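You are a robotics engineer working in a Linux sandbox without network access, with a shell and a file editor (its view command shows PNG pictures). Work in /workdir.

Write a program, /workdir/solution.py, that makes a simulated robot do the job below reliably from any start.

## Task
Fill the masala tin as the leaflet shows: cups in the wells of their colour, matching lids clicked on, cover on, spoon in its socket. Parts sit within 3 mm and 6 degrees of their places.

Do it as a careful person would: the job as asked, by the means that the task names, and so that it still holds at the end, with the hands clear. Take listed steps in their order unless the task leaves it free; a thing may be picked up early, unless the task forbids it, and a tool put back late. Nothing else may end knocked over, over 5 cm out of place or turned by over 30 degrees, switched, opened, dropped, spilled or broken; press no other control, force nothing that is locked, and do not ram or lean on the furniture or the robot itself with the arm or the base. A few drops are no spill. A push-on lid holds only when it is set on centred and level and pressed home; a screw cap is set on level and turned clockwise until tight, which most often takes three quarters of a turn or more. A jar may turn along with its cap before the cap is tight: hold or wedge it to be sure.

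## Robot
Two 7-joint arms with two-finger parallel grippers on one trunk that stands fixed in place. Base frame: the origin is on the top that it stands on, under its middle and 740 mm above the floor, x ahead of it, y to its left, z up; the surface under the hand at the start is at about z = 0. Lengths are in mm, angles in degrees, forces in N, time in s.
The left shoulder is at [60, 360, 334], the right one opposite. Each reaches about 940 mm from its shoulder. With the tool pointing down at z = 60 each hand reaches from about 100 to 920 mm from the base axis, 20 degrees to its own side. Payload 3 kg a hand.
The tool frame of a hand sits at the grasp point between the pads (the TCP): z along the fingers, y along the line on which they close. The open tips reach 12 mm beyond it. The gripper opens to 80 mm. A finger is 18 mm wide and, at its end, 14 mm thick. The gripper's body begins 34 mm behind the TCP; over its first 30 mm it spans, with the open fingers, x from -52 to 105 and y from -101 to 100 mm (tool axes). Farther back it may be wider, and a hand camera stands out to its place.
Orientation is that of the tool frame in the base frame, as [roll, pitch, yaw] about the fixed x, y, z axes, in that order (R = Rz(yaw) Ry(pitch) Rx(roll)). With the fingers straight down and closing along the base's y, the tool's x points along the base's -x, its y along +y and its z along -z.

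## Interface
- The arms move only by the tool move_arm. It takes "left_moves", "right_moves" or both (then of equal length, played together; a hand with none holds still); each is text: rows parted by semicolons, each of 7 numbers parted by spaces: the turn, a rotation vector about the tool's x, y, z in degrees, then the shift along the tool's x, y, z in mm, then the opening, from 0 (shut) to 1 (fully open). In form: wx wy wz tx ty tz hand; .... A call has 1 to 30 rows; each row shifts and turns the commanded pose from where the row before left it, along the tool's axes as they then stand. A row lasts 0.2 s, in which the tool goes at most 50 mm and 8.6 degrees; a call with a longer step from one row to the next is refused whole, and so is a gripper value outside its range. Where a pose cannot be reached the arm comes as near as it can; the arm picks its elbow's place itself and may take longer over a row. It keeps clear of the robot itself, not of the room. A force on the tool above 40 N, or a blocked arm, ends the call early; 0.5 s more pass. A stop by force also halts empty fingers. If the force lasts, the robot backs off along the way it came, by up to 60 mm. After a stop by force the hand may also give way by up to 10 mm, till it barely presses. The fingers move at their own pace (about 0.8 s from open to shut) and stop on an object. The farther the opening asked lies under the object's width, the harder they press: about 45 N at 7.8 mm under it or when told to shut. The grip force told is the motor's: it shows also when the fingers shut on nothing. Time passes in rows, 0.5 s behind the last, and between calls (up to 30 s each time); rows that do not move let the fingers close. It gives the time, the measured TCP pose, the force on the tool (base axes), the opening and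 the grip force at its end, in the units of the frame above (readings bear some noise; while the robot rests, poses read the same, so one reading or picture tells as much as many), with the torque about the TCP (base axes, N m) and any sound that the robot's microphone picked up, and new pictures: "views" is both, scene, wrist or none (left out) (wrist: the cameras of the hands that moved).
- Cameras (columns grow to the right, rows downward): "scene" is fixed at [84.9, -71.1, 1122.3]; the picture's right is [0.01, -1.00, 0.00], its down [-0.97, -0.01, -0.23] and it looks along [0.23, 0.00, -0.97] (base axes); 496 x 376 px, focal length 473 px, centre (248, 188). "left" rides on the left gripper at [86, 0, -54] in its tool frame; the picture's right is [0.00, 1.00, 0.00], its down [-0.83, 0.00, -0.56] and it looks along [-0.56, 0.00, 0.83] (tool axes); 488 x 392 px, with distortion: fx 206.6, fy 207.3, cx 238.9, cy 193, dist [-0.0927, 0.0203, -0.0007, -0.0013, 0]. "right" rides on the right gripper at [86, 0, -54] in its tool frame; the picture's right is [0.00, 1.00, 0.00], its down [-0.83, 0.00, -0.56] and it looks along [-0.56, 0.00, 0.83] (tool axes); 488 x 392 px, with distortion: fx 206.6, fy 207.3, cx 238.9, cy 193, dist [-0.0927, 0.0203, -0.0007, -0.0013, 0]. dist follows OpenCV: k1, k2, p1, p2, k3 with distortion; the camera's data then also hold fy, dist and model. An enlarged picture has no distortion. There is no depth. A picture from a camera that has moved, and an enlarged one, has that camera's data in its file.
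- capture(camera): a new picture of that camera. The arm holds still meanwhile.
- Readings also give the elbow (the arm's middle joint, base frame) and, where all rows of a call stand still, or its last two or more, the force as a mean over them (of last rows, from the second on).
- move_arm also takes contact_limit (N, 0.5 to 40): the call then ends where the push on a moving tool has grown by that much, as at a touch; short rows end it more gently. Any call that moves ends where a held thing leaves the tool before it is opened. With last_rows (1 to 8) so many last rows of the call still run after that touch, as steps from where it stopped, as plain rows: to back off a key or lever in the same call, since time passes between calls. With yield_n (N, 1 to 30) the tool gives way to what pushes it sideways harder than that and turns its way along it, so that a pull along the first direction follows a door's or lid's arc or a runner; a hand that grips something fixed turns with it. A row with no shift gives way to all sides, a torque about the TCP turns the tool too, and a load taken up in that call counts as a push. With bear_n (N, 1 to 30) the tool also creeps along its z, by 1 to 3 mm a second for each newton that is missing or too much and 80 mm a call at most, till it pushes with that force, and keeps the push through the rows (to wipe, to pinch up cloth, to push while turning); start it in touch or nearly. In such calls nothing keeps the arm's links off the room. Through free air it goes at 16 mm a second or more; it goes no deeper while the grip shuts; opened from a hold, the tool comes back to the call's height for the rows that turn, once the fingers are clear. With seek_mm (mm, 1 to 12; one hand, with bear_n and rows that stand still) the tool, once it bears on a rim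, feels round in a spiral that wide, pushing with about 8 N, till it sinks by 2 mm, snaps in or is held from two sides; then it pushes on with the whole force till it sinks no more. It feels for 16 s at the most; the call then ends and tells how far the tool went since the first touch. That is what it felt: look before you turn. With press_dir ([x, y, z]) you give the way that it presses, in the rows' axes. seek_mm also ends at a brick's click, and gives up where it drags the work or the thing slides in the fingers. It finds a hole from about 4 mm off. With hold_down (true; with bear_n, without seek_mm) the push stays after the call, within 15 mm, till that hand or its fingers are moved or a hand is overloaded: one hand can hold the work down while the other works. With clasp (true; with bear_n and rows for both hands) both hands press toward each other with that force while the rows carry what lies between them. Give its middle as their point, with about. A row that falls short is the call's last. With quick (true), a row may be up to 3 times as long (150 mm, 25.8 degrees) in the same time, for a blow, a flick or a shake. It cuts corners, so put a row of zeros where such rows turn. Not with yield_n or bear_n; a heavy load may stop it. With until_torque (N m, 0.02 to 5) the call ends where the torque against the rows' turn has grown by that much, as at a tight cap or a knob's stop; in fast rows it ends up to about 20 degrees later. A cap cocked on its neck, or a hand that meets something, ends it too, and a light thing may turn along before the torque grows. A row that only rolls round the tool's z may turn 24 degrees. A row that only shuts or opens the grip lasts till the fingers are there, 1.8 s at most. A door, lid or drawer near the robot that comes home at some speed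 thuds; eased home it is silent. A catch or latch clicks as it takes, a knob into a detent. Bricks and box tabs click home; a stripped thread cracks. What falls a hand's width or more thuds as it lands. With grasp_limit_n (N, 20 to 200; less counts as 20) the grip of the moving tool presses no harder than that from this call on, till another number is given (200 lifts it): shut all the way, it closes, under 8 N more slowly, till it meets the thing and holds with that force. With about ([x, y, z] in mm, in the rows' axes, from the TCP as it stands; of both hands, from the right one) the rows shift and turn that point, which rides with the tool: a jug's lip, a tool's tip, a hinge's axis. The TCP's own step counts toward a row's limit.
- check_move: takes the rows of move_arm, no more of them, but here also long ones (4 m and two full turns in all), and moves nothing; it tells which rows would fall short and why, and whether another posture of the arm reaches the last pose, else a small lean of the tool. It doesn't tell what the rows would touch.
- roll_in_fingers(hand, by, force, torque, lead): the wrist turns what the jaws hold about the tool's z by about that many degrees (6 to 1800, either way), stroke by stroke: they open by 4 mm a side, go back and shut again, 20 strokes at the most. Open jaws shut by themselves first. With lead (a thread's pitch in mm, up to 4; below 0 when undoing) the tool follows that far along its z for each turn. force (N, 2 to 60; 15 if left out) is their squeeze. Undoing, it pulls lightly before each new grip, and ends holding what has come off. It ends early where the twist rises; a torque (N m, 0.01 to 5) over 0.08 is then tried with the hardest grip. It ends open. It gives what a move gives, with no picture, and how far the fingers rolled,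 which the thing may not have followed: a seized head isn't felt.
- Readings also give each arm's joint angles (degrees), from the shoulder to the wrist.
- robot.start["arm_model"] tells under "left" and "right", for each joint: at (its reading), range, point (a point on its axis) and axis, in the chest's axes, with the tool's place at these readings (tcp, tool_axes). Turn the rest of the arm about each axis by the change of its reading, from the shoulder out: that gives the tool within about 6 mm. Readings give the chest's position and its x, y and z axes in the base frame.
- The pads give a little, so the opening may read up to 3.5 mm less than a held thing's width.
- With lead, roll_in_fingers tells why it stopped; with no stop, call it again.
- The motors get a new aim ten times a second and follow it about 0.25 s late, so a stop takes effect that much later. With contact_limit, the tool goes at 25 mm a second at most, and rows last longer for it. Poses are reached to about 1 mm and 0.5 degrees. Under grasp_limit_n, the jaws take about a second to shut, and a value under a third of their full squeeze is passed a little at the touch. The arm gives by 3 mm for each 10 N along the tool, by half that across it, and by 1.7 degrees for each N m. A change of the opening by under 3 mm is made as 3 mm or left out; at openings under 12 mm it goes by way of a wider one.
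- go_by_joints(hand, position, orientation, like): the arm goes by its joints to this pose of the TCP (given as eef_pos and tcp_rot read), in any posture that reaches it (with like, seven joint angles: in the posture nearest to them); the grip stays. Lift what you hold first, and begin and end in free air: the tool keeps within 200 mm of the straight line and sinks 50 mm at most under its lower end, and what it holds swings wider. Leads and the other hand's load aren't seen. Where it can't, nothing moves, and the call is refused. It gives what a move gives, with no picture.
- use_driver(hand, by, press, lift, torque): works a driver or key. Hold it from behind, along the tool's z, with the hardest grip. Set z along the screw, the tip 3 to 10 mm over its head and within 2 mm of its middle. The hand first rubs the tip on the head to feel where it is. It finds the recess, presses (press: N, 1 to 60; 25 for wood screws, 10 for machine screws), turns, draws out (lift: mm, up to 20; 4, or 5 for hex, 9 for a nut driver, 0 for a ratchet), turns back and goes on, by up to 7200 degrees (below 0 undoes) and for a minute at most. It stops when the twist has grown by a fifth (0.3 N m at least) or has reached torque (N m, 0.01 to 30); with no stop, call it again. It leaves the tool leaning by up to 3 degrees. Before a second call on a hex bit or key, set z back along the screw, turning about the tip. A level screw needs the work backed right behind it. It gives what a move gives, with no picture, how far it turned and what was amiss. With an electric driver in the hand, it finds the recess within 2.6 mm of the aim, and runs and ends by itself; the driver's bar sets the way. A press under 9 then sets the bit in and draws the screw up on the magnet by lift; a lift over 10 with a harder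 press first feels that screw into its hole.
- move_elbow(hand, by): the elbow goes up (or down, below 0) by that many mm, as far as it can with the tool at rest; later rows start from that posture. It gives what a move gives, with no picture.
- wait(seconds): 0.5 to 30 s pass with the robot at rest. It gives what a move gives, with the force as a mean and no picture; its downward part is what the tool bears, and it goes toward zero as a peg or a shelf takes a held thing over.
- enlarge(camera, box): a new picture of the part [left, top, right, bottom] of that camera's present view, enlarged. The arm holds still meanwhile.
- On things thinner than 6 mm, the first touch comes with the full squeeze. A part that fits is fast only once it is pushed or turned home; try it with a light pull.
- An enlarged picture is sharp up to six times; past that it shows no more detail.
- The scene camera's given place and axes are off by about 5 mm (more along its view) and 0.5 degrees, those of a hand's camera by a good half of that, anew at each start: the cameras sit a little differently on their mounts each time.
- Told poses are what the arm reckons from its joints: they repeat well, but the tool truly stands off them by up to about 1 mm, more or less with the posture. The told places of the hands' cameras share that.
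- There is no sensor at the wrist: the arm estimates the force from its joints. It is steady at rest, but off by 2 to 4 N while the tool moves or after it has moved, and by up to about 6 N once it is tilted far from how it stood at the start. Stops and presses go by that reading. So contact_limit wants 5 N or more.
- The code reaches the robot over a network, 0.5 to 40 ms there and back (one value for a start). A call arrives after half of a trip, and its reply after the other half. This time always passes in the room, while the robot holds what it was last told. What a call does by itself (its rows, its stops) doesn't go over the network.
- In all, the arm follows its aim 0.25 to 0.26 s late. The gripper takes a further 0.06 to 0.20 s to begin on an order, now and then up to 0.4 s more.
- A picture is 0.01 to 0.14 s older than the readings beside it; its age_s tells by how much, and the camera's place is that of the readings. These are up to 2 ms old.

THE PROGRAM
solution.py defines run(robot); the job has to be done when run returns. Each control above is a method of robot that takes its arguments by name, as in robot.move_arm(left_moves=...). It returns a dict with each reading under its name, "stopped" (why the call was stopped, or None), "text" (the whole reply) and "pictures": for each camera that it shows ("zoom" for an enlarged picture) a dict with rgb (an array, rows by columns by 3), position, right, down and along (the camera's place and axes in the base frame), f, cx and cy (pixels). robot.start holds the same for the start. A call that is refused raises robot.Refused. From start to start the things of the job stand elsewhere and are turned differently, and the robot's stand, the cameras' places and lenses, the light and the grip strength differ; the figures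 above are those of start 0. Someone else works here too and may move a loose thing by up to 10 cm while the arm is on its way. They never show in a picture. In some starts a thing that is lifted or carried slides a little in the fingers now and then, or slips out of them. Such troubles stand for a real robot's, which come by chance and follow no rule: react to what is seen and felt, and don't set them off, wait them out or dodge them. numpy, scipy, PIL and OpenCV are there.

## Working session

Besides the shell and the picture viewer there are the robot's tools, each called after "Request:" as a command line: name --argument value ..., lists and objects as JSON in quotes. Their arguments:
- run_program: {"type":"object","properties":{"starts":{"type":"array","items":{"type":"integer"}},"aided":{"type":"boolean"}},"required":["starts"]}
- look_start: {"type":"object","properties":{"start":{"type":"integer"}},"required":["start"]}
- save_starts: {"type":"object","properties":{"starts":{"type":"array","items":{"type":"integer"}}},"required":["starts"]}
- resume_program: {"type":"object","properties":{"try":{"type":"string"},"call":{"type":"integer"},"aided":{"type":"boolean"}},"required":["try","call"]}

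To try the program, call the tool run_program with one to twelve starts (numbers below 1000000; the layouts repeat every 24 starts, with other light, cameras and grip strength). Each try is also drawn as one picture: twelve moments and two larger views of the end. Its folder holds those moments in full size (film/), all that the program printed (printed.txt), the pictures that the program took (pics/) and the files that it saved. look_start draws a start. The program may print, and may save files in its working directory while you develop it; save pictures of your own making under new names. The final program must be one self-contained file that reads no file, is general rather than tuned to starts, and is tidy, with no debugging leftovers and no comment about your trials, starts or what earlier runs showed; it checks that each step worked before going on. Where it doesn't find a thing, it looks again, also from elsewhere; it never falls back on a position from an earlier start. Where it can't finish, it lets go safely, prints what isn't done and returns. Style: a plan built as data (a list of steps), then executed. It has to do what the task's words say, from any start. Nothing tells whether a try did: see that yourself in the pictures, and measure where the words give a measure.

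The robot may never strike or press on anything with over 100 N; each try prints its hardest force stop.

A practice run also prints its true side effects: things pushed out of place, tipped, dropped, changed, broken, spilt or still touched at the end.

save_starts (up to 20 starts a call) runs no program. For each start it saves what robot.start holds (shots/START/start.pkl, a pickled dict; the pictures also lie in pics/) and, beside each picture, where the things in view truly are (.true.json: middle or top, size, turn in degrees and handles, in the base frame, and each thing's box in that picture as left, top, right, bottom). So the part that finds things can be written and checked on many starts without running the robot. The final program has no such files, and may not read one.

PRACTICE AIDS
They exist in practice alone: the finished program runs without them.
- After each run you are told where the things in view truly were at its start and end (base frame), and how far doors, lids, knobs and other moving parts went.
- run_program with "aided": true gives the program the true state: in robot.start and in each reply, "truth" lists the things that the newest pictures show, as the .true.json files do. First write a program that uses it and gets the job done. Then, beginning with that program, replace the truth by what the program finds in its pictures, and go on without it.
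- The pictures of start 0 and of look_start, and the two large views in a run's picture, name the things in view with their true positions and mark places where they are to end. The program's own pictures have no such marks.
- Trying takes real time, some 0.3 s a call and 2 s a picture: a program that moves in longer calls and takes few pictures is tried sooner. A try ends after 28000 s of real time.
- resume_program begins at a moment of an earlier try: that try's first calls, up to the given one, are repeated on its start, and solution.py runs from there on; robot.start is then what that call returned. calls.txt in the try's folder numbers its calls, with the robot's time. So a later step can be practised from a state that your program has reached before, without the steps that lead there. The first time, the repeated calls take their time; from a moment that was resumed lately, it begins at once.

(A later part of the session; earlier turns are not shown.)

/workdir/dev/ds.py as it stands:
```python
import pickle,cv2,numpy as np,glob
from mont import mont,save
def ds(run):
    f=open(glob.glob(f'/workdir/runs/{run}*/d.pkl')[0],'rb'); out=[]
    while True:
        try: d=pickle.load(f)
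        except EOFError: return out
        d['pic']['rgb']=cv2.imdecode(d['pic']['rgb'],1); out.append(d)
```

```bash
cd /workdir; cat src/50_view.py src/55_chart.py
```

```text
# ------------------------------------------------------- pictures and outlines

CLEAR_EDGE = 0.05                    # a step in tone that stands out of the grain


class View:
    """One picture of a hand's camera: where points fall in it, what hides them, and its edges."""

    def __init__(self, picture, arm, spheres):
        self.arm, self.spheres = arm, spheres
        self.size = np.array(picture["rgb"].shape[1::-1])
        self.told = np.array(picture["position"], float)
        self.axes = np.array([picture["right"], picture["down"], picture["along"]], float)
        self.focal = np.array([picture["f"], picture.get("fy", picture["f"])])
        self.centre = np.array([picture["cx"], picture["cy"]]) - 0.5
        self.lens = picture.get("dist", np.zeros(5))
        # Tones are logarithms of the colours, so that an edge is as strong in the shade as in the light.
        self.tone = np.log(cv2.GaussianBlur(picture["rgb"].astype(np.float32), (0, 0), 0.7) + 18)
        self.cast, self.tensors = np.zeros(3), {}

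    @property
    def eye(self):
        return self.told + self.arm.mount @ self.axes

    def project(self, points):
        """Pixels of points; those that the lens doesn't take in fall far outside the picture."""
        local = (points - self.eye) @ self.axes.T
        depth = np.maximum(local[..., 2], 1e-3)
        x, y = local[..., 0] / depth, local[..., 1] / depth
        k1, k2, p1, p2, _ = self.lens
        r2 = x * x + y * y
        gain = 1 + r2 * (k1 + k2 * r2)
        pixels = np.stack([x * gain + 2 * p1 * x * y + p2 * (r2 + 2 * x * x),
                           y * gain + 2 * p2 * x * y + p1 * (r2 + 2 * y * y)], -1) * self.focal + self.centre
        return np.where(r2[..., None] < 3.5, pixels, -1e3)

    def normals(self, points, tangents):
        """Pixels of an outline's points, and the outline's normals there."""
        pixels = self.project(points)
        along = self.project(points + 0.1 * tangents) - pixels
        return pixels, along[..., ::-1] * (1, -1) / (length(along)[..., None] + 1e-9)

    def scale(self, point):
        """Pixels to the mm at this point."""
        return self.focal[0] / length(point - self.eye)

    def sees(self, points, tubes=(), leaflet=None):
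        """Which points lie in the picture, hidden neither by the robot nor by tubes (x, y, bore, radius, bottom, top)."""
        pixels, rays = self.project(points), self.eye - points
        clear = np.all((pixels > 2) & (pixels < self.size - 3), -1)
        towards = self.eye - self.spheres[:, :3]
        share = np.clip(rays @ towards.T / (rays * rays).sum(-1)[..., None], 0, 1)
        missed = (towards * towards).sum(1) - share * (2 * rays @ towards.T - share * (rays * rays).sum(-1)[..., None])
        clear &= np.all(missed > self.spheres[:, 3] ** 2, -1)
        for x, y, bore, radius, bottom, top in tubes:
            low, high = (np.clip((z - points[..., 2]) / rays[..., 2], 0, 1)[..., None] for z in (bottom + 0.5, top - 0.5))
            first, last = (points[..., :2] - (x, y) + share * rays[..., :2] for share in (low, high))
            span = last - first
            nearest = first + span * np.clip(-(first * span).sum(-1) / ((span * span).sum(-1) + 1e-9), 0, 1)[..., None]
            clear &= ((low == high)[..., 0] | (length(nearest) > radius - 0.7)
                      | (np.maximum(length(first), length(last)) < bore + 0.7))
        if leaflet is not None:
            for share in np.linspace(0, 0.7, 15):
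                clear &= leaflet.gap(at_height(points + share * rays, 0)) > 8
        return clear

    def edginess(self, pixels, normals, blur):
        """How clearly an edge runs across these normals, from -1 (it runs along them) to 1."""
        if blur not in self.tensors:
            self.tensors[blur] = edge_field(self.tone, blur)
        field = sample(self.tensors[blur], pixels)
        return field[..., 0] * (normals[..., 0] ** 2 - normals[..., 1] ** 2) + field[..., 1] * 2 * normals.prod(-1)

    def nearest_edges(self, pixels, normals, reach):
        """How many pixels along each normal the likeliest edge lies, and how much to make of it."""
        steps = np.arange(-int(2 * reach) - 2, int(2 * reach) + 3) / 2
        profiles = sample(self.tone, pixels[:, None] + steps[:, None] * normals[:, None])
        slopes, steps = length(profiles[:, 4:] - profiles[:, :-4]), steps[2:-2]
        peaks = np.zeros_like(slopes)
        peaks[:, 1:-1] = slopes[:, 1:-1] * (slopes[:, 1:-1] >= np.maximum(slopes[:, 2:], slopes[:, :-2]))
        peaks = peaks ** 2 / (peaks ** 2 + (3 * CLEAR_EDGE) ** 2) * (1 - (steps / (reach + 0.5)) ** 2) ** 2
        return steps[peaks.argmax(1)], peaks.max(1)

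    def tones(self, points, tubes=(), leaflet=None):
        """The tones at those of the points that it sees."""
        points = points[self.sees(points, tubes, leaflet)]
        return sample(self.tone, self.project(points)) if len(points) else np.zeros((0, 3))

    def balance(self, tubes, leaflet):
        """Take the camera's cast and exposure out of the tones, by what the bare table looks like."""
        table = at_height(np.array(list(product(range(100, 600, 15), range(-600, 600, 15)))), 0)
        tones = self.tones(table[length(table - self.eye) < 2.5 * self.eye[2]], tubes, leaflet)
        self.cast = np.median(tones if len(tones) > 20 else self.tone.reshape(-1, 3), 0)
        self.tone -= self.cast


def sample(image, pixels):
    flat = pixels.reshape(-1, pixels.shape[-2], 2).astype(np.float32)
    return cv2.remap(image, flat, None, cv2.INTER_LINEAR, borderMode=cv2.BORDER_REPLICATE).reshape(*pixels.shape[:-1], -1)


def edge_field(tone, blur):
    """Edges as vectors at twice their normal's angle: near 1 long where they are clear, near 0 in grain."""
    smooth = cv2.GaussianBlur(tone, (0, 0), blur)
    gx, gy = (cv2.Sobel(smooth, -1, *order, scale=blur / 8) for order in ((1, 0), (0, 1)))
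    xx, yy, xy = (gx * gx).sum(-1), (gy * gy).sum(-1), (gx * gy).sum(-1)
    return np.dstack([xx - yy, 2 * xy]) / (xx + yy + CLEAR_EDGE ** 2)[..., None]


def circle(radius, z, centre=(0, 0), spacing=3.0):
    """Points (with their tangents beside them) round a level circle."""
    angles = np.linspace(0, 360, max(12, int(2 * np.pi * radius / spacing)), endpoint=False)
    return np.hstack([at_height(radius * unit(angles) + centre, z), at_height(unit(angles + 90), 0)])


def line(first, last, spacing=3.0):
    first, last = np.array(first, float), np.array(last, float)
    points = np.linspace(first, last, int(length(last - first) / spacing) + 2)
    return np.hstack([points, np.broadcast_to((last - first) / length(last - first), points.shape)])


def flanks(radius, first, last, eye):
    """The two edges of a rod between these points, as seen from the eye."""
    first, last = np.array(first, float), np.array(last, float)
    axis = (last - first) / length(last - first)
    towards = eye - first - (eye - first) @ axis * axis
    if length(towards) < 1.3 * radius:
        return np.zeros((0, 6))
    near, towards = radius / length(towards), towards / length(towards)
    offsets = [radius * (near * towards + side * np.sqrt(1 - near ** 2) * np.cross(axis, towards)) for side in (-1, 1)]
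    return np.vstack([line(first + offset, last + offset) for offset in offsets])


def halves(radius, z, eye, centre=(0, 0), spacing=3.0):
    """The part of a level circle that faces the eye, and the part that faces away."""
    points = circle(radius, z, centre, spacing)
    near = ((eye[:2] - points[:, :2]) * (points[:, :2] - centre)).sum(1) > 0
    return points[near], points[~near]


def outline_of(kind, eye):
    """The edges of a kind of thing that show from an eye at this point, both in the thing's axes."""
    if kind == "cup":
        parts = [circle(CUP_LIP, CUP_HEIGHT), circle(CUP_LIP - 1.5, CUP_HEIGHT - 1.3, spacing=5),
                 flanks(CUP_RADIUS, (0, 0, 3), (0, 0, CUP_HEIGHT - 3), eye), halves(CUP_RADIUS - 0.2, 0.3, eye)[0]]
    elif kind == "lid":
        top = circle(LID_RADIUS, LID_TOP)
        parts = [top[top[:, :2] @ unit(bearing(eye)) > -0.88 * LID_RADIUS], halves(LID_RADIUS - 0.2, LID_PLUG, eye, spacing=2)[0],
                 halves(LID_KNOB, LID_HEIGHT - 0.2, eye, spacing=2)[1], halves(LID_KNOB, LID_HEIGHT - 1.5, eye, spacing=2)[0]]
    elif kind == "cover":
        parts = [circle(COVER_WINDOW, COVER_TOP + 0.2, spacing=6), circle(COVER_RADIUS - 1.2, COVER_TOP - 0.3, spacing=6),
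                 halves(COVER_KNOB - 0.5, COVER_HEIGHT - 0.5, eye)[1]]
    elif kind == "spoon":
        bowl = circle(1, 0, spacing=0.25) * (BOWL_LENGTH / 2, BOWL_WIDTH / 2, 1, BOWL_LENGTH, BOWL_WIDTH, 1)
        bowl[:, 3:] /= length(bowl[:, 3:])[:, None]
        parts = [flanks(np.interp(along + 5, *TAPER), (along, 0, 0), (along + 9, 0, 0), eye) for along in range(-38, 23, 12)]
        end = circle(HANDLE_RADIUS - 0.3, HANDLE_END + 0.3, spacing=2)[:, [2, 0, 1, 5, 3, 4]]
        parts += [end[end[:, 1:3] @ unit(bearing(eye[1:])) * np.sign(eye[0] - HANDLE_END) > 1.5],
                  bowl[bowl[:, 0] > -0.45 * BOWL_LENGTH] + (BOWL_MIDDLE, 0, BOWL_RIM, 0, 0, 0)]
    elif kind == "socket":
        parts = [circle(radius, SOCKET_TOP, (SOCKET_ARM, 0), 2) for radius in (SOCKET_RADIUS, SOCKET_BORE)]
    else:
        parts = [outline_of("socket", eye)] + [circle(radius, RIM_TOP, spacing=6) for radius in (RIM_RADIUS, RIM_BORE)]
        parts += [circle(WELL_RADIUS, WELL_TOP, centre, 4) for centre in WELLS]
        parts += [halves(LABEL_RADIUS, WELL_FLOOR + 0.5, eye, centre, 4)[1] for centre in WELLS]
    return np.vstack(parts)


def patches_of(thing, eye):
    """Patches (points in the thing's axes) whose colour tells the thing, each with the tone that it should have."""
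    if thing.kind == "lid":
        return [(np.vstack([ring(radius, LID_TOP, 16) for radius in (15, 20)]), PAINTS[thing.spice][0])]
    if thing.kind == "cup":
        wall = np.vstack([ring(CUP_RADIUS, z, 24) for z in (14, 22, 30, 36)])
        facing = (wall[:, :2] * (eye - wall)[:, :2]).sum(1) > 0.2 * CUP_RADIUS * length(eye - wall)
        return list(zip((wall[facing], np.vstack([ring(radius, CUP_HEIGHT, 10) for radius in (5, 11)])), PAINTS[thing.spice][1:]))
    if thing.kind == "spoon":
        return [(line((-35, y, z), (25, y, z))[:, :3], tone) for y, z, tone in ((0, 4, WOOD), (-20, -6, 0), (20, -6, 0))]
    return []


def tone_gap(seen, expected):
    """How unlike two tones are; light and shade count for little."""
    gap = np.asarray(seen) - expected
    return length(gap - 0.7 * gap.mean(-1, keepdims=True))


def placed(outline, places):
    """An outline's points and tangents in the base frame, for a place or a batch of places."""
    axes = np.swapaxes(thing_axes(places), -1, -2)
    return outline[:, :3] @ axes + places[..., None, :3], outline[:, 3:] @ axes


class Sight:
    """The edges of a thing at about this place that some views should show, and their fit to the pictures."""

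    def __init__(self, views, kind, place, tubes=(), leaflet=None):
        self.place, self.parts, self.share = np.array(place, float), [], 0.0
        self.hiding = tubes, leaflet
        for view in views:
            outline = outline_of(kind, (view.eye - place[:3]) @ thing_axes(place))
            points = placed(outline, place)[0]
            shown = view.sees(points, tubes, leaflet)
            self.share = max(self.share, shown.mean())
            if shown.sum() > 8:
                self.parts.append((view, outline[shown], view.scale(points[shown].mean(0))))
        self.lever = np.r_[1, 1, 1, 2 * [np.radians(np.sqrt((outline[:, :3] ** 2).sum(1).mean()))]]

    def match(self, places, step=0.0):
        """How well the edges lie on the pictures' at these places (which are step mm apart), up to 1."""
        total, count = np.zeros(places.shape[:-1]), 0
        for view, outline, scale in self.parts:
            blur = 2 ** (np.round(2 * np.log2(max(1, 0.6 * step * scale))) / 2)
            outline = outline[::1 + len(outline) // 90] if step else outline
            total += view.edginess(*view.normals(*placed(outline, places)), blur).sum(-1)
            count += len(outline)
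        return total / max(count, 1)

    @property
    def score(self):
        return float(self.match(self.place))

    def misfit(self, thing):
        """How far the colours here are from the thing's."""
        axes, gaps = thing_axes(self.place), []
        for patch in zip(*[patches_of(thing, (view.eye - self.place[:3]) @ axes) for view, _, _ in self.parts]):
            tones = np.vstack([view.tones(self.place[:3] + points @ axes.T, *self.hiding)
                               for (view, _, _), (points, _) in zip(self.parts, patch)])
            if len(tones) > 4:
                gaps.append(tone_gap(np.median(tones, 0), patch[0][1]))
        return max(gaps, default=1.0 if thing.spice else 0.0)

    def search(self, span):
        """Go to the best place within this span of each of its five numbers, from coarse to fine."""
        span = np.array(span, float)
        extents = (2 * span * self.lever)[span > 0]
        step = max(1.5, (extents.prod() / 2500) ** (1 / len(extents)))
        counts = 2 * np.ceil(span * self.lever / step).astype(int) + 1
        places = self.place + np.array(list(product(*map(np.linspace, -span, span, counts))))
        around = np.array(list(product(*[(-1, 0, 1) if free else (0,) for free in span]))) / self.lever
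        while True:
            places = places[np.argsort(-self.match(places, step))[:600 // len(around) // 4 + 4]]
            if step <= 1.5:
                self.place = places[0]
                return self
            step /= 2
            places = (places[:, None] + step * around).reshape(-1, 5)

    def refine(self, spread):
        """Pull the edges onto those near them; spread tells how far each number of the place may be off."""
        guess, spread = self.place, np.array(spread, float)
        for reach in (2.2, 1.6, 1.2, 0.9, 0.7, 0.6):
            stiffness, pull = np.eye(5), (guess - self.place) / (spread + 1e-9)
            for view, outline, scale in self.parts:
                pixels, normals = view.normals(*placed(outline, self.place))
                offsets, weights = view.nearest_edges(pixels, normals, max(reach * scale, 1.5))
                nudged = view.project(placed(outline, self.place + 0.05 * np.eye(5))[0])
                rates = ((nudged - pixels) * normals).sum(-1).T / (0.05 * scale) * spread
                weighted = rates.T * weights * min(scale, 2.5) ** 2 / 2
                stiffness, pull = stiffness + weighted @ rates, pull + weighted @ offsets / scale
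            self.place = self.place + np.linalg.solve(stiffness, pull) * spread
        return self


# ------------------------------------------------------ the table from above

CELL = 2.0
CHART = np.stack(np.meshgrid(np.arange(-60, 740, CELL), np.arange(-700, 700, CELL), indexing="ij"), -1)
STEEPEST = 1.9                       # how far out a camera is heeded, for each mm of its height


def stamp(points, values):
    """A kernel with these values at these points (mm from its middle)."""
    reach = int(np.abs(points).max() / CELL) + 3
    kernel = np.zeros((2 * reach + 1, 2 * reach + 1), np.float32)
    np.add.at(kernel, tuple(np.rint(points / CELL).astype(int).T + reach), values)
    return cv2.GaussianBlur(kernel, (0, 0), 0.5)


def correlate(image, points, values):
    return cv2.filter2D(image, -1, stamp(points, values), borderType=cv2.BORDER_CONSTANT)


def likeness(image, points, values):
    """How closely the image follows these values at these points from each cell, up to 1."""
    values = (values - values.mean()) / values.std()
    mean, square, common = (correlate(*pair) / len(points) for pair in (
        (image, points, 1), (image ** 2, points, 1), (image, points, values)))
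    return common / np.sqrt(np.maximum(square - mean ** 2, 0) + 0.015 ** 2)


class Chart:
    """What some views show together on level planes; an edge that lies in a plane falls on the same cells in all."""

    def __init__(self, views, tubes=(), leaflet=None):
        self.views, self.tubes, self.leaflet = views, tubes, leaflet
        self.levels = {}

    def layers(self, z):
        """For each view, its tones on this plane and where it sees the plane."""
        coarse = at_height(CHART[2::5, 2::5], z)
        for view in self.views:
            seen = length(coarse[..., :2] - view.eye[:2]) < STEEPEST * (view.eye[2] - z)
            seen[seen] = view.sees(coarse[seen], self.tubes, self.leaflet)
            seen = cv2.resize(seen.astype(np.float32), None, fx=5, fy=5) > 0.7
            pixels = np.zeros(CHART.shape, np.float32)
            near = maximum_filter(seen, 9)
            pixels[near] = view.project(at_height(CHART[near], z))
            yield sample(view.tone, pixels), seen

    def level(self, z):
        """The views' mean edge field on this plane, and where any of them sees it."""
        if z not in self.levels:
            total, count = np.zeros(CHART.shape, np.float32), np.zeros(CHART.shape[:2], np.float32)
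            for tones, seen in self.layers(z):
                total += edge_field(tones, 1.0) * seen[..., None]
                count += seen
            self.levels[z] = total / np.maximum(count, 1)[..., None], np.minimum(count, 1)
        return self.levels[z]

    def bareness(self):
        """1 where some view shows the bare table's colour, -1 where none does, 0 where none looks."""
        bare = np.full(CHART.shape[:2], -1, np.float32)
        for tones, seen in self.layers(0):
            tinge = length(tones - tones.mean(-1, keepdims=True))
            bare = np.where(seen, np.maximum(bare, np.exp(-(tinge / 0.15) ** 2)), bare)
        return np.where(bare < 0, 0, 2 * bare - 1).astype(np.float32)

    def warmth(self, z):
        """How much redder and less blue each cell is than those round it; wood stands out of the table by that."""
        total, count = np.zeros((2, *CHART.shape[:2]), np.float32)
        for tones, seen in self.layers(z):
            warmth, seen = tones[..., 0] - tones[..., 2], seen.astype(np.float32)
            round_it = cv2.blur(warmth * seen, (41, 41)) / (cv2.blur(seen, (41, 41)) + 1e-6)
            total += np.clip(warmth - round_it, -0.2, 0.2) * seen
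            count += seen
        return total / np.maximum(count, 1)

    def scores(self, edges, heading):
        """How well level edges match when they are laid at each cell."""
        points, tangents = placed(edges, np.array([0, 0, 0, heading, 0.0]))
        total = seen = 0
        for z in np.unique(edges[:, 2]):
            field, shown = self.level(z)
            at = points[edges[:, 2] == z, :2]
            angles = 2 * (bearing(tangents[edges[:, 2] == z]) + 90)
            total += correlate(field[..., 1], at, unit(angles)[:, 1]) - correlate(field[..., 0], at, unit(angles)[:, 0])
            seen += correlate(shown, at, 1)
        return total / np.maximum(seen, 0.7 * len(edges))


def peaks(scores, headings, least, most):
    """The places at which scores(heading) is highest, the best first."""
    best, facing = np.zeros((2, *CHART.shape[:2]))
    for heading in headings:
        score = scores(heading)
        facing[score > best] = heading
        best = np.maximum(best, score)
    cells = map(tuple, np.argwhere((best == maximum_filter(best, 13)) & (best > least)))
    return [np.r_[CHART[cell], 0, facing[cell], 0] for cell in sorted(cells, key=lambda cell: -best[cell])[:most]]
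```

```bash
cd /workdir; cat src/60_eyes.py; cat dev/dbg.py dev/mk.sh dev/lg.sh dev/ed.py
```

```text
# ------------------------------------------------------------- finding things

# Level edges by which each kind of thing is first picked out on a chart.
MARKS = {
    "tin": np.vstack([circle((RIM_RADIUS + RIM_BORE) / 2, RIM_TOP, spacing=1), circle(WELL_RADIUS, WELL_TOP, spacing=0.5)]),
    "cover": np.vstack([circle(radius, COVER_TOP, spacing=1) for radius in (COVER_WINDOW, COVER_RADIUS - 1)]),
    "cup": circle(CUP_LIP, CUP_HEIGHT, spacing=1),
    "lid": np.vstack([circle(LID_RADIUS, LID_TOP - 2, spacing=1), circle(LID_KNOB, LID_HEIGHT, spacing=1)]),
}
# The spoon is picked out by its shape: a patch of points round it, and which of them lie on it.
SPOON_PATCH = np.array(list(product(np.arange(HANDLE_END - 13, BOWL_END + 13, CELL), np.arange(-21, 22, CELL))))
SPOON_SHAPE = 1.0 * ((np.abs(SPOON_PATCH[:, 1]) < np.interp(SPOON_PATCH[:, 0], *TAPER, left=0, right=0))
                     | (length((SPOON_PATCH - (BOWL_MIDDLE, 0)) / (BOWL_LENGTH, BOWL_WIDTH)) < 0.5))
SURE, DOUBTFUL, WRONG_COLOUR = 0.45, 0.35, 0.36      # for a Sight's score and misfit


class Eyes:
    """Takes pictures with the hands' cameras, and keeps the bench up to date from them."""

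    def __init__(self, arms, bench):
        self.arms, self.bench = arms, bench

    def look(self, arm, box=None):
        reply = arm.call("capture", camera=arm.side) if box is None else arm.call("enlarge", camera=arm.side, box=box)
        picture = reply["pictures"][arm.side if box is None else "zoom"]
        pads = [(x, side * (arm.width / 2 + y), z, 6) for side, x, y, z in product((-1, 1), (-5, 5), (6, 13), (7.5, 0, -7))]
        hand = np.vstack([hand_spheres(arm.width), pads])
        hand[:, :3] = hand[:, :3] @ arm.axes.T + arm.measured[:3]
        spheres = [POST_FOOT, POST_POLE, hand]
        for each in self.arms:
            links, grip = each.chain.spheres(each.joints[None], each.width)
            spheres += [links[0]] if each is arm else [links[0], grip[0]]
        spheres = np.vstack(spheres)
        view = View(picture, arm, spheres[length(spheres[:, :3] - picture["position"]) > spheres[:, 3] + 15])
        for each in self.arms:
            if each.held:
                each.held.place = each.hold.place(each.measured)
        if box is None:
            view.balance(self.bench.tubes(), None)
        return view

    def look_closely(self, arm, point, zoom=2.2):
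        """A picture, and an enlarged one about this point."""
        wide = self.look(arm)
        half = wide.size / (2 * zoom)
        middle = np.clip(wide.project(point), half, wide.size - half)
        close = self.look(arm, [int(edge) for edge in np.r_[middle - half, middle + half]])
        close.tone -= wide.cast
        return [wide, close]

    def sight(self, views, thing, place=None, kind=None):
        return Sight(views, kind or thing.kind, thing.place if place is None else place, self.bench.tubes(thing), self.bench.leaflet)

    def find_leaflet(self, views):
        """It hides a strip of the table as wide as itself."""
        bare, half = Chart(views).bareness(), LEAFLET_WIDTH / 2
        points = np.array(list(product(np.arange(-half - 29, half + 30, CELL), np.arange(-59, 30, CELL))))
        hidden = (np.abs(points[:, 0]) < half) & (points[:, 1] < 0)
        weights = np.where(hidden, -0.5 / hidden.sum(), 0.5 / (~hidden).sum())
        found = peaks(lambda heading: correlate(bare, points @ [unit(heading), unit(heading + 90)], weights),
                      np.arange(60, 120, 1.5), 0.5, 1)
        if not found:
            raise Trouble("the leaflet wasn't seen")
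        self.bench.leaflet = Leaflet(found[0][:2], found[0][3], half + 8)

    def candidates(self, views, thing, most, z=0):
        """Sights of what may be a thing of this kind standing at this height, away from the known things."""
        chart, spoon = Chart(views, self.bench.tubes(thing), self.bench.leaflet), thing.kind == "spoon"
        if spoon:
            warmth = chart.warmth(z + HANDLE_RADIUS)
            places = peaks(lambda heading: likeness(warmth, SPOON_PATCH @ [unit(heading), unit(heading + 90)], SPOON_SHAPE),
                           range(0, 360, 8), 0.6, most)
        else:
            places = peaks(lambda heading: chart.scores(MARKS[thing.kind] + (0, 0, z, 0, 0, 0), heading), (0,), 0.25, most)
        for place in places:
            sight = self.sight(views, thing, raised(place, z + HANDLE_RADIUS * spoon))
            turn = {"spoon": 8, "tin": 30}.get(thing.kind, 0)
            sight = self.sight(views, thing, sight.search((7, 7, 0, turn, 0)).place).refine((5, 5, 0, turn, 0))
            if sight.share > 0.55 and sight.score > (DOUBTFUL if spoon else SURE) and self.is_free(thing, sight.place):
                yield sight

    def is_free(self, thing, place):
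        """No thing that is known takes up this place."""
        x, y, _, radius, _ = np.array(Thing(thing.kind, place=place).columns()).T
        return not any(np.any(np.hypot(x - there[0], y - there[1]) < radius + there[3] - 12)
                       for other in self.bench.known(thing) if not other.lost
                       for there in other.columns() if there[4] > place[2] + 8)

    def find(self, views, kinds=("cover", "tin", "cup", "lid", "spoon")):
        """Give each lost thing that these views show its place; tells whether none is lost any more."""
        for kind in kinds:
            lost = [thing for thing in self.bench.lost() if thing.kind == kind]
            if not lost:
                continue
            were = [thing.place for thing in lost]
            for thing in lost:
                thing.place = None
            sights = list(self.candidates(views, lost[0], len(lost) + 9))
            for thing, place in zip(lost, were):
                thing.place = place
            misfits = np.array([[sight.misfit(thing) for sight in sights] for thing in lost])
            for i, j in zip(*linear_sum_assignment(np.minimum(misfits, 0.6) - [sight.score for sight in sights])):
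                if misfits[i, j] < WRONG_COLOUR:
                    lost[i].place, lost[i].lost = sights[j].place, False
        return not self.bench.lost()

    def calibrate(self, arm, views):
        """Seen from several sides the tin has to stand in one place, which tells how the arm's camera is mounted."""
        sights = [self.sight([view], self.bench.tin).search((9, 9, 9, 4, 0)).refine((10, 10, 10, 5, 0)) for view in views]
        good = [(view, sight) for view, sight in zip(views, sights) if sight.score > DOUBTFUL]
        if len(good) >= 3:
            rates = np.vstack([np.column_stack([-view.axes.T, np.eye(3)[:, :2]]) for view, _ in good])
            seen = np.hstack([sight.place[:3] for _, sight in good])
            solution = np.linalg.lstsq(rates, seen, rcond=None)[0]
            if np.abs(rates @ solution - seen).max() < 2:
                arm.mount = arm.mount + solution[:3]
                self.bench.set_tin(np.r_[solution[3:], 0, np.median([sight.place[3] for _, sight in good]), 0])
                return
        self.bench.tin.lost = True
        raise Trouble("the tin isn't where it was")

    def find_socket(self, views):
        """The wells repeat every sixth of a turn; the socket tells which way the tin faces."""
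        tin = self.bench.tin
        self.bench.set_tin(max(turned(tin.place, tin.place[3] + np.arange(0, 360, 60)),
                               key=lambda place: self.sight(views, tin, place, "socket").search((3, 3, 0, 0, 0)).score))

    def read_wells(self, views):
        """Tell each spice's well by the colour of its label."""
        tin, label = self.bench.tin.place, np.vstack([ring(radius, WELL_FLOOR, 12) for radius in (8, 14)])
        tones = [np.median(np.vstack([view.tones(tin[:3] + (label + (*well, 0)) @ thing_axes(tin).T) for view in views]), 0)
                 for well in WELLS]
        gaps = [[tone_gap(tone, paints[0]) for tone in tones] for paints in PAINTS.values()]
        self.bench.wells = dict(zip(PAINTS, WELLS[linear_sum_assignment(gaps)[1]]))

    def confirm(self, views, thing, span=8):
        """Look for a thing about where it should be, and note its exact place; tells whether it is there."""
        turn = {"spoon": 8, "tin": 4}.get(thing.kind, 0)
        sight = self.sight(views, thing).search((span, span, 0, turn, 0)).refine((5, 5, 0, turn, 0))
        thing.lost = sight.score < (DOUBTFUL if turn else SURE) or sight.misfit(thing) > WRONG_COLOUR + 0.2
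        if thing.kind == "spoon":
            reverse = sight.place + (*(BOWL_END + HANDLE_END) * unit(sight.place[3]), 0, 180, 0)
            thing.lost |= self.sight(views, thing, reverse).search((span, span, 0, turn, 0)).score > sight.score
        if not thing.lost:
            thing.place = sight.place
            self.bench.set_tin(self.bench.tin.place)
        return not thing.lost

    def review(self, views, target):
        """Make sure of a thing that is to be taken, and of the loose things in plain view round it."""
        eye = views[0].eye
        for thing in self.bench.known(self.bench.tin):
            plain = (not thing.home and length((thing.place - target.place)[:2]) < 170
                     and length(thing.place[:2] - eye[:2]) < 1.2 * eye[2] and self.sight(views, thing).share > 0.85)
            if thing is target or plain:
                self.confirm(views, thing)
        if self.bench.lost():
            moved = ", ".join(thing.name for thing in self.bench.lost())
            self.find(views[:1])
            raise Trouble(f"not where it was: {moved}")

    def in_hand(self, views, arm):
        """See how the thing sits in the fingers: as it was taken, unless it has clearly slid."""
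        thing = arm.held
        taken = Sight(views, thing.kind, thing.place).search((4, 4, 0, 0, 0)).refine((3, 3, 0.5, 0, 0.7))
        slid = Sight(views, thing.kind, thing.place).search((10, 10, 10, 0, 16)).refine((3, 3, 3, 0, 5))
        sight = slid if slid.score > taken.score + 0.07 else taken
        if sight.score < DOUBTFUL - 0.05:
            raise Trouble(f"the {thing.name} sits badly in the fingers")
        thing.place = sight.place
        arm.hold = Hold.between(thing.place, arm.measured)




# ==== debug wrapper
import pickle, time, traceback
def log(*a):
    s=' '.join(str(np.round(x,1).tolist()).replace(', ',',') if isinstance(x,np.ndarray) else (f'{x:.2f}' if isinstance(x,(float,np.floating)) else str(x)) for x in a)
    open('log.txt','a').write(s+'\n')
def extra(r): return [l for l in r['text'].split('\n') if not l.startswith(('t:','left_','right_','chest','left joints','right joints','pictures'))]
TRUTH={}; SEEN=[]; JOB=[]; NPIC=[0]; T0=[0]
NAME={'masala tin base':'tin','masala tin cover':'cover','spice spoon':'spoon'}
def true_place(n):
    t=TRUTH.get(n)
    if t is None or n not in SEEN: return None
    c=np.array(t['centre'][:2])
    if n=='tin': return np.r_[c-14.5*unit(t['yaw']),0,t['yaw'],0]
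    return np.r_[c,t['foot_top_z'][0],t['yaw'],t['tilt']]
def err(t):
    p=true_place(t.name)
    if p is None or t.place is None: return '?'
    q=t.place[:3].copy()
    if t.kind=='spoon': q=q+thing_axes(t.place)@(12.5,0,0); return f"{np.round(q-TRUTH['spoon']['centre'],1)} tilt {p[4]} yaw {p[3]}"
    return f'{np.round(q-p[:3],1)} tilt {p[4]:.0f}'
_call=Arm.call
def call(self,control,**k):
    try: r=_call(self,control,**k)
    except Refusal as e: log('##  REFUSED',control,e,k.get('position','')); raise
    T0[0]=r.get('t',T0[0])
    if 'truth' in r and r.get('pictures'):
        t=r['truth']; t=t['things'] if isinstance(t,dict) else t
        TRUTH.update({NAME.get(x['name'],x['name']):x for x in t}); SEEN[:]=[NAME.get(x['name'],x['name']) for x in t]
    if control=='move_elbow': log('#  elbow',self.joints)
    if control in('move_arm','go_by_joints'):
        log('     ',self.side[0],control[:4],r['t'],self.measured,'F',self.force,'w',self.width,{a:b for a,b in k.items() if a in('contact_limit','bear_n','seek_mm')} or '',extra(r) or '')
    if control=='check_move' and 'every row is in reach' not in r['text']: log('## check',r['text'][:300].replace('\n',' | '))
    if control in('capture','enlarge'): self.pic=list(r['pictures'].values())[0]
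    return r
Arm.call=call
_look=Eyes.look
def look(self,arm,box=None):
    v=_look(self,arm,box); q=dict(arm.pic); q['rgb']=cv2.imencode('.png',q['rgb'])[1]; b=self.bench
    with open('d.pkl','ab') as f: pickle.dump(dict(n=NPIC[0],t=T0[0],tag=STEP[0],zoom=box is not None,side=arm.side,pose=arm.measured,axes=arm.axes,width=arm.width,joints=[a.joints for a in self.arms],pic=q,spheres=v.spheres,cast=v.cast,mounts=[a.mount for a in self.arms],truth=dict(TRUTH),seen=list(SEEN),held=arm.held and arm.held.name,hold=arm.hold and (arm.hold.offset,arm.hold.turn,arm.hold.lean),things={n:(None if t.place is None else t.place.copy(),t.home,t.lost) for n,t in b.things.items()},wells=b.wells,leaflet=(b.leaflet.foot,b.leaflet.along,b.leaflet.half)),f)
    log('      pic',NPIC[0]); NPIC[0]+=1
    return v
Eyes.look=look
STEP=['']
def wrapm(cls,name,after=None,before=None):
    f=getattr(cls,name)
    def g(self,*a,**k):
        pre=before(self,*a) if before else None
        t0=time.process_time(); r=f(self,*a,**k)
        if after: after(self,r,pre,time.process_time()-t0,*a)
        return r
    setattr(cls,name,g)
LAST=[]
_refine=Sight.refine
def refine(self,spread): r=_refine(self,spread); LAST.append(self); del LAST[:-3]; return r
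Sight.refine=refine
wrapm(Eyes,'find',lambda s,r,pre,dt,*a: log('#  find',r,f'{dt:.0f}s',[f'{t.name}:'+('LOST' if t.lost else f'{t.place[:3].round()} {err(t)}' if len(pre)<4 else err(t)[:-7]) for t in pre]),lambda s,*a:s.bench.lost())
wrapm(Eyes,'calibrate',lambda s,r,pre,dt,arm,v: log('#  calib',arm.side,len(v),arm.mount,s.bench.tin.place,err(s.bench.tin)))
wrapm(Eyes,'read_wells',lambda s,r,pre,dt,v: log('#  wells',s.bench.tin.place,true_place('tin'),{k:int(round(bearing(w))) for k,w in s.bench.wells.items()},s.bench.leaflet))
wrapm(Eyes,'confirm',lambda s,r,pre,dt,v,t,*a: log('   ' if r else '## ','confirm',t.name,r,LAST[-1].score,LAST[-1].misfit(t),'by',(LAST[-1].place-pre)[:4],'err',err(t)),lambda s,v,t,*a:t.place.copy())
wrapm(Eyes,'in_hand',lambda s,r,pre,dt,v,arm: log('## SLID' if LAST[-1].score>LAST[-2].score+.07 else '   ','in hand',[round(x.score,2) for x in LAST[-2:]],(arm.held.place-pre),'err',err(arm.held)),lambda s,v,arm:arm.held.place.copy())
wrapm(Job,'take',None,lambda s,t,tr: log('#  take',t.name,tr.arm.side,t.place,'lean',tr.hold.lean,'turn',tr.hold.turn,'h',tr.heading,'merit',tr.merit,'to',tr.way[-1]))
wrapm(Job,'lower_in',lambda s,r,pre,dt,arm,goal: log('#  lower',r,'dz',(arm.measured-goal)[2],'dxy',(arm.measured-goal)[:2],'snap',arm.snapped))
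wrapm(Job,'is_home',lambda s,r,pre,dt,v,t: log('#  ' if r else '## ','is_home',t.name,r,LAST[-1].score,(LAST[-1].place-t.place)[:2],'err',err(t)))
for _n in ('homeward','aside','is_handy','put_away'): wrapm(Planner,_n,lambda s,r,pre,dt,*a,_n=_n: dt>6 and log('   plan',_n,f'{dt:.0f}s',r is not None))
_attempt=attempt
def attempt(job,title,step,*a):
    STEP[0]=title; log('# STEP',title,T0[0]); JOB[:]=[job]
    return _attempt(job,title,step,*a)
_print=print
def print(*a): log('## PRINT',T0[0],*a); _print(*a)
_run=run
def run(robot):
    try: _run(robot)
    except Exception: log('## CRASH',traceback.format_exc()); raise
    log('# END',T0[0],[f'{t.name}:{err(t)}' for t in JOB[0].bench.things.values() if t.kind in('spoon','cover','tin')])
#!/bin/bash
cd /workdir; cat src/[0-9]*.py "$@" > solution.py; python3 -m pyflakes solution.py 2>/dev/null | head; python3 -c "import solution"; rm -rf __pycache__
#!/bin/bash
# short log of runs
for d in /workdir/runs/$1*; do echo "=== $d"; grep -v '^      ' $d/log.txt | grep -v -e '^#  find' -e '^#  calib' -e '^#  wells' | cut -c1-${2:-190}; done
def sub(p,a,b):
    p='/workdir/'+p; s=open(p).read(); assert s.count(a)==1,(p,s.count(a),a); open(p,'w').write(s.replace(a,b))
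def between(p,a,z,b):
    """replace from the start of a up to (not including) z"""
    p='/workdir/'+p; s=open(p).read(); assert s.count(a)==1,(p,s.count(a),a); i=s.index(a); j=s.index(z,i) if z else len(s); open(p,'w').write(s[:i]+b+s[j:])
```

```bash
cd /workdir; cat src/70_job.py; cat dev/vb2.py
```

```text
# -------------------------------------------------------------------- the job

# Rounds of places to look at the table from, for the left hand: x, y, z, the headings that will do, pitch.
SURVEYS = [
    [(410, 130, 340, (0,), 0), (410, 130, 340, (0,), 34), (410, 480, 340, (0,), 34)],
    [(x, y, 260, (180, 135, 225, 90, 270, 0), 0) for x, y in ((250, 100), (250, 600), (480, 350), (480, 0))],
    [(x, y, 200, (270, 90, 315, 45, 180, 0), 15) for x, y in ((200, 50), (350, 300), (450, 560), (200, 620), (450, 100))],
]
TOUCH = 8.0                          # N at which a careful descent ends
ATTEMPTS = 8


class Job:
    """The steps of the plan, and the moves that they are made of."""

    def __init__(self, robot):
        self.arms = [Arm(robot, side) for side in SIDES]
        self.bench = Bench()
        self.planner = Planner(self.arms, self.bench)
        self.eyes = Eyes(self.arms, self.bench)

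    # ---- getting about with an empty hand

    def travel(self, arm, goal):
        """Go to this posture by the joints, or slide there where that can't be done."""
        route = self.planner.route(arm, goal)
        if route is None:
            arm.call("move_elbow", hand=arm.side, by=300)
            route = self.planner.route(arm, goal)
        for posture in route or [goal]:
            if not (route and arm.swing(posture)):
                arm.slide(*self.planner.beeline(arm, posture))

    def park(self, arm):
        if np.abs(arm.joints - self.planner.parked[arm]).max() > 10:
            self.travel(arm, self.planner.parked[arm])

    def go(self, arm, posture):
        self.park(self.planner.other(arm))
        self.travel(arm, posture)

    def peek(self, arm, poses):
        """A list with a view from one of these poses; it is empty if none can be reached."""
        posture = self.planner.outlook(arm, np.array(poses, float))
        if posture is None:
            return []
        self.go(arm, posture)
        return [self.eyes.look(arm)]

    def survey(self, stations):
        views = []
        for arm in self.arms:
            self.park(self.planner.other(arm))
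            arm.fingers(FULL_OPENING)
            for x, y, z, headings, pitch in stations:
                views += self.peek(arm, [(x, y, z, heading, pitch) * MIRROR[arm.side] for heading in headings])
        return views

    def look_round(self, arm, point, headings=(0, 90, 180, 270), height=130):
        """Views of a point from these sides."""
        return [view for heading in headings for view in self.peek(
            arm, [(*(point[:2] - 20 * unit(heading + turn)), height + rise, heading + turn, 0)
                  for rise in (0, 50, 100) for turn in (0, 20, -20)])]

    def find_lost(self, views=()):
        """Look for what is lost in these views, then from more and more places."""
        if self.eyes.find(views) if views else not self.bench.lost():
            return
        for stations in SURVEYS:
            if self.eyes.find(self.survey(stations)):
                return
        raise Trouble(f"not found: {', '.join(thing.name for thing in self.bench.lost())}")

    # ---- taking and leaving things

    def take(self, thing, transfer):
        """Look at the thing from close by, grip it and lift it; gives the rest of the way."""
        arm, hold, kind = transfer.arm, transfer.hold, KINDS[thing.kind]
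        self.planner.failed.append((arm, hold.hand(turned(thing.place, [transfer.heading]))[0]))
        self.park(self.planner.other(arm))
        arm.fingers(kind.opening)
        self.go(arm, transfer.posture)
        self.eyes.review(self.eyes.look_closely(arm, thing.middle, kind.zoom), thing)

        place = turned(thing.place, [transfer.heading])[0]
        grasp, way = arm.unwound(hold.hand(place)), arm.unwound(transfer.way)
        way[0, [0, 1, 3]] = grasp[[0, 1, 3]]
        descent = [backed(grasp, HOVER), grasp]
        if not self.planner.is_clear(arm, descent, thing, kind.opening) or not arm.in_reach([*descent, *way[:-1]]):
            raise Trouble(f"no room to take the {thing.name} that way")
        arm.slide(descent[0])
        arm.way_out = descent[0]
        if arm.slide(grasp, touch=TOUCH):
            thing.lost = True
            raise Trouble(f"the hand met something over the {thing.name}")
        if not arm.grip(thing, place, kind.width):
            thing.lost = True
            raise Trouble(f"the {thing.name} wasn't between the fingers")
        self.planner.failed.pop()
        arm.slide(way[0], shift=25)
        return way[1:]

    def let_go(self, arm):
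        thing, arm.held = arm.held, None
        thing.place = arm.hold.place(arm.measured)
        arm.way_out = raised(arm.pose, max(30, FREE_HEIGHT - arm.pose[2]))
        arm.fingers(round(arm.width + LOOSE))
        arm.withdraw()

    def hand_over(self, giver):
        """The other hand takes the spoon by its bowl, so that it can hang straight down; gives that arm."""
        spoon, taker = giver.held, self.planner.other(giver)
        spoon.place = giver.hold.place(giver.measured)
        posture = self.planner.outlook(taker, backed(BY_THE_BOWL.hand(spoon.place), HOVER)[None], parked=False)
        if posture is None:
            raise Trouble("no room to hand the spoon over")
        views = self.eyes.look_closely(giver, spoon.place[:3], 1.5)[1:]
        taker.fingers(BOWL_WIDTH + 30)
        self.travel(taker, posture)
        taker.way_out = taker.pose
        self.eyes.in_hand(views + self.eyes.look_closely(taker, spoon.middle, 2.5), giver)
        if taker.slide(taker.unwound(BY_THE_BOWL.hand(spoon.place)), touch=TOUCH) or not taker.grip(spoon, spoon.place, BOWL_WIDTH):
            raise Trouble("the spoon's bowl wasn't between the fingers")
        giver.held, giver.way_out = None, backed(giver.pose, 130)
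        giver.fingers(KINDS["spoon"].opening)
        giver.withdraw()
        self.park(giver)
        return taker

    def set_down(self, arm, way):
        """Bring what the hand holds along the way to its end, and leave it on the table there."""
        thing, goal = arm.held, way[-1]
        arm.slide(*way[:-1])
        arm.slide(raised(goal, 16), shift=20)
        if not arm.slide(raised(goal, -5), shift=3, touch=6) or arm.measured[2] > goal[2] + 11:
            raise Trouble(f"the {thing.name} didn't come to rest on the table")
        self.let_go(arm)
        thing.place[[2, 4]] = HANDLE_RADIUS * (thing.kind == "spoon"), 0

    def shift_aside(self, thing):
        transfer = self.planner.aside(thing)
        if transfer is None:
            self.planner.failed.clear()
            raise Trouble(f"no way to take the {thing.name}")
        self.set_down(transfer.arm, self.take(thing, transfer))

    # ---- seating things

    def aim(self, arm):
        """With the thing held over its seat, look at both; gives the hand's pose that seats it."""
        thing, tin = arm.held, self.bench.tin
        heading = arm.hold.place(arm.measured)[3]
        seat = raised(self.bench.home(thing), KINDS[thing.kind].entry)
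        views = self.eyes.look_closely(arm, (seat[:3] + arm.hold.place(arm.measured)[:3]) / 2, min(2.2, KINDS[thing.kind].zoom))
        self.eyes.in_hand(views, arm)
        if not self.eyes.confirm(views, tin):
            raise Trouble("the tin isn't where it was")
        goal = turned(self.bench.home(thing), [heading])[0]
        if thing.kind == "lid":
            cup = self.bench.things[f"{thing.spice} cup"]
            sight = self.eyes.sight(views, cup).search((3, 3, 0, 0, 0)).refine((2, 2, 1, 0, 0))
            goal[:2] = (goal[:2] + sight.place[:2]) / 2
        elif thing.kind == "spoon":
            goal[:2] += self.eyes.sight(views, tin, kind="socket").refine((2, 2, 0, 0, 0)).place[:2] - tin.place[:2]
        return arm.hold.hand(goal)

    def lower_in(self, arm, goal):
        """Bring the held thing down into its seat, feeling for it if need be; tells whether it went home."""
        kind = arm.held.kind
        entry, lid = KINDS[kind].entry, kind == "lid"
        arm.slide(np.r_[goal[:2], arm.pose[2], goal[3:]], raised(goal, entry + 12), shift=20)
        arm.slide(raised(goal, entry + 4), shift=10)
        arm.snapped = False
        arm.slide(raised(goal, -3), shift=2.5, touch=TOUCH)
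        if arm.measured[2] > goal[2] + 3:
            arm.press(28 if lid else 12, seek=5)
        for force in (28, 34):
            if lid and not arm.snapped and arm.measured[2] < goal[2] + 3:
                arm.press(force)
        return arm.snapped if lid else arm.measured[2] < goal[2] + 1.8

    def is_home(self, views, thing):
        sight = self.eyes.sight(views, thing).search((3, 3, 0, 0, 0)).refine((2, 2, 0, 0, 0))
        return sight.score > DOUBTFUL and length((sight.place - thing.place)[:2]) < 3

    # ---- the steps

    def draw_back(self):
        for arm in self.arms:
            arm.slide(np.array([min(arm.pose[0], 440), arm.pose[1], 340, 0, 0]))

    def study(self):
        """Find the leaflet and the tin, calibrate both cameras on the tin, then find all the parts."""
        views = self.survey(SURVEYS[0])
        self.eyes.find_leaflet(views)
        self.eyes.find(views, ("cover", "tin"))
        if self.bench.tin.lost:
            raise Trouble("the tin wasn't found")
        close = []
        for arm in self.arms:
            sides = self.look_round(arm, self.bench.tin.place)
            self.eyes.calibrate(arm, sides)
            close += sides
        self.eyes.find_socket(close)
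        self.eyes.read_wells(close)
        self.bench.things["cover"].lost = True
        self.find_lost(views + close[::2])

    def lay_ready(self, name):
        """Lay a thing where it can still be taken when the tin is full."""
        thing = self.bench.things[name]
        self.find_lost()
        if not self.planner.is_handy(thing):
            self.shift_aside(thing)

    def seat(self, name):
        thing = self.bench.things[name]
        self.find_lost()
        for _ in range(3):
            transfer = self.planner.homeward(thing)
            if transfer:
                break
            self.shift_aside(thing)
        else:
            raise Trouble(f"no way to bring the {name} home")
        arm, way = transfer.arm, self.take(thing, transfer)
        if thing.kind == "spoon":
            arm.slide(*way)
            arm = self.hand_over(arm)
            way = self.planner.onward(arm, self.bench.home(thing)[None])
        arm.slide(*way[:-1])
        for _ in range(3):
            goal = self.aim(arm)
            if self.lower_in(arm, goal):
                break
            arm.slide(np.r_[goal[:2], way[-2, 2], goal[3:]], shift=10)
        else:
            raise Trouble(f"the {name} wouldn't go home")
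        self.let_go(arm)
        thing.home = True
        self.bench.set_tin(self.bench.tin.place)
        if thing.kind != "spoon":
            views = [self.eyes.look(arm)]
            if not (self.eyes.confirm(views, self.bench.tin, 12) and self.is_home(views, thing)):
                thing.home, thing.lost = False, True
                raise Trouble(f"the {name} doesn't sit right")

    def clear_away(self):
        for arm in self.arms:
            self.park(arm)

    # ---- when a step has failed

    def recover(self):
        """Leave both hands empty and in free air."""
        for arm in self.arms:
            if arm.slipped:
                arm.held.place, arm.held.lost, arm.held = None, True, None
                arm.way_out = raised(arm.pose, max(10, 150 - arm.pose[2]))
            elif arm.held:
                self.set_down(arm, self.planner.put_away(arm))
            arm.withdraw()


LEAFLET_CUPS = ("masala", "fennel", "chilli", "turmeric", "coriander", "cumin", "mustard")
LEAFLET_LIDS = ("fennel", "chilli", "turmeric", "masala", "coriander", "cumin", "mustard")

PLAN = [
    ("draw the hands back", Job.draw_back),
    ("find the parts", Job.study),
    ("lay the spoon ready", Job.lay_ready, "spoon"),
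    *((f"{spice} cup into its well", Job.seat, f"{spice} cup") for spice in LEAFLET_CUPS),
    *((f"{spice} lid onto its cup", Job.seat, f"{spice} lid") for spice in LEAFLET_LIDS),
    ("cover onto the tin", Job.seat, "cover"),
    ("spoon into its socket", Job.seat, "spoon"),
    ("hands clear", Job.clear_away),
]


def attempt(job, title, step, *arguments):
    """Do a step, trying again after trouble; tells whether it got done."""
    for _ in range(ATTEMPTS):
        try:
            job.recover()
            step(job, *arguments)
            return True
        except Trouble as trouble:
            print(f"{title}: {trouble}")
    return False


def run(robot):
    job = Job(robot)
    for done, step in enumerate(PLAN):
        if not attempt(job, *step):
            attempt(job, "hands clear", Job.clear_away)
            print("Not done:", "; ".join(title for title, *_ in PLAN[done:]))
            return
    print("The masala tin is filled and closed.")
import glob,pickle,time,sys
exec(''.join(open(f).read() for f in sorted(glob.glob('/workdir/src/[0-7]*.py'))))
from ds import *
np.set_printoptions(suppress=True,linewidth=200,precision=1)
class R: pass
def arms_of(start):
    r=R(); r.start=pickle.load(open(f'/workdir/shots/{start%24}/start.pkl','rb')); return [Arm(r,x) for x in SIDES]
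def view(d,arms,mounts=None):
    a=arms[SIDES.index(d['side'])]
    for x,m in zip(arms,mounts or d['mounts']): x.mount=m
    v=View(d['pic'],a,d['spheres']); v.colour=d['pic']['rgb'].astype('f4'); v.cast=d['cast']; v.tone-=d['cast']; return v
def views(D,idx,arms):
    out=[]
    for i in idx:
        v=view(D[i],arms,D[-1]['mounts'])
        if D[i]['zoom']: v.tone-=D[i-1]['cast']
        out.append(v)
    return out
def bench_of(d):
    b=Bench()
    for n,(p,h,l) in d['things'].items():
        t=b.things[n]; t.place,t.home,t.lost=(None if p is None else p.copy()),h,l
    b.wells=d['wells']; b.leaflet=Leaflet(*d['leaflet']); return b
def tplace(d,n):
    t=d['truth'][n]; c=np.array(t['centre'][:2])
    if n=='tin': return np.r_[c-14.5*unit(t['yaw']),0,t['yaw'],0]
    return np.r_[c,t['foot_top_z'][0],0,0]
def draw(v,pts,sc=2,im=None,col=(0,255,0)):
    if im is None: im=cv2.resize(np.clip(255*(v.colour/255)**.7,0,255).astype('u1'),None,fx=sc,fy=sc,interpolation=cv2.INTER_CUBIC)
    for u in v.project(pts): cv2.circle(im,tuple(int(x*16) for x in (u+.5)*sc-.5),12,col,-1,cv2.LINE_AA,4)
    return im
```

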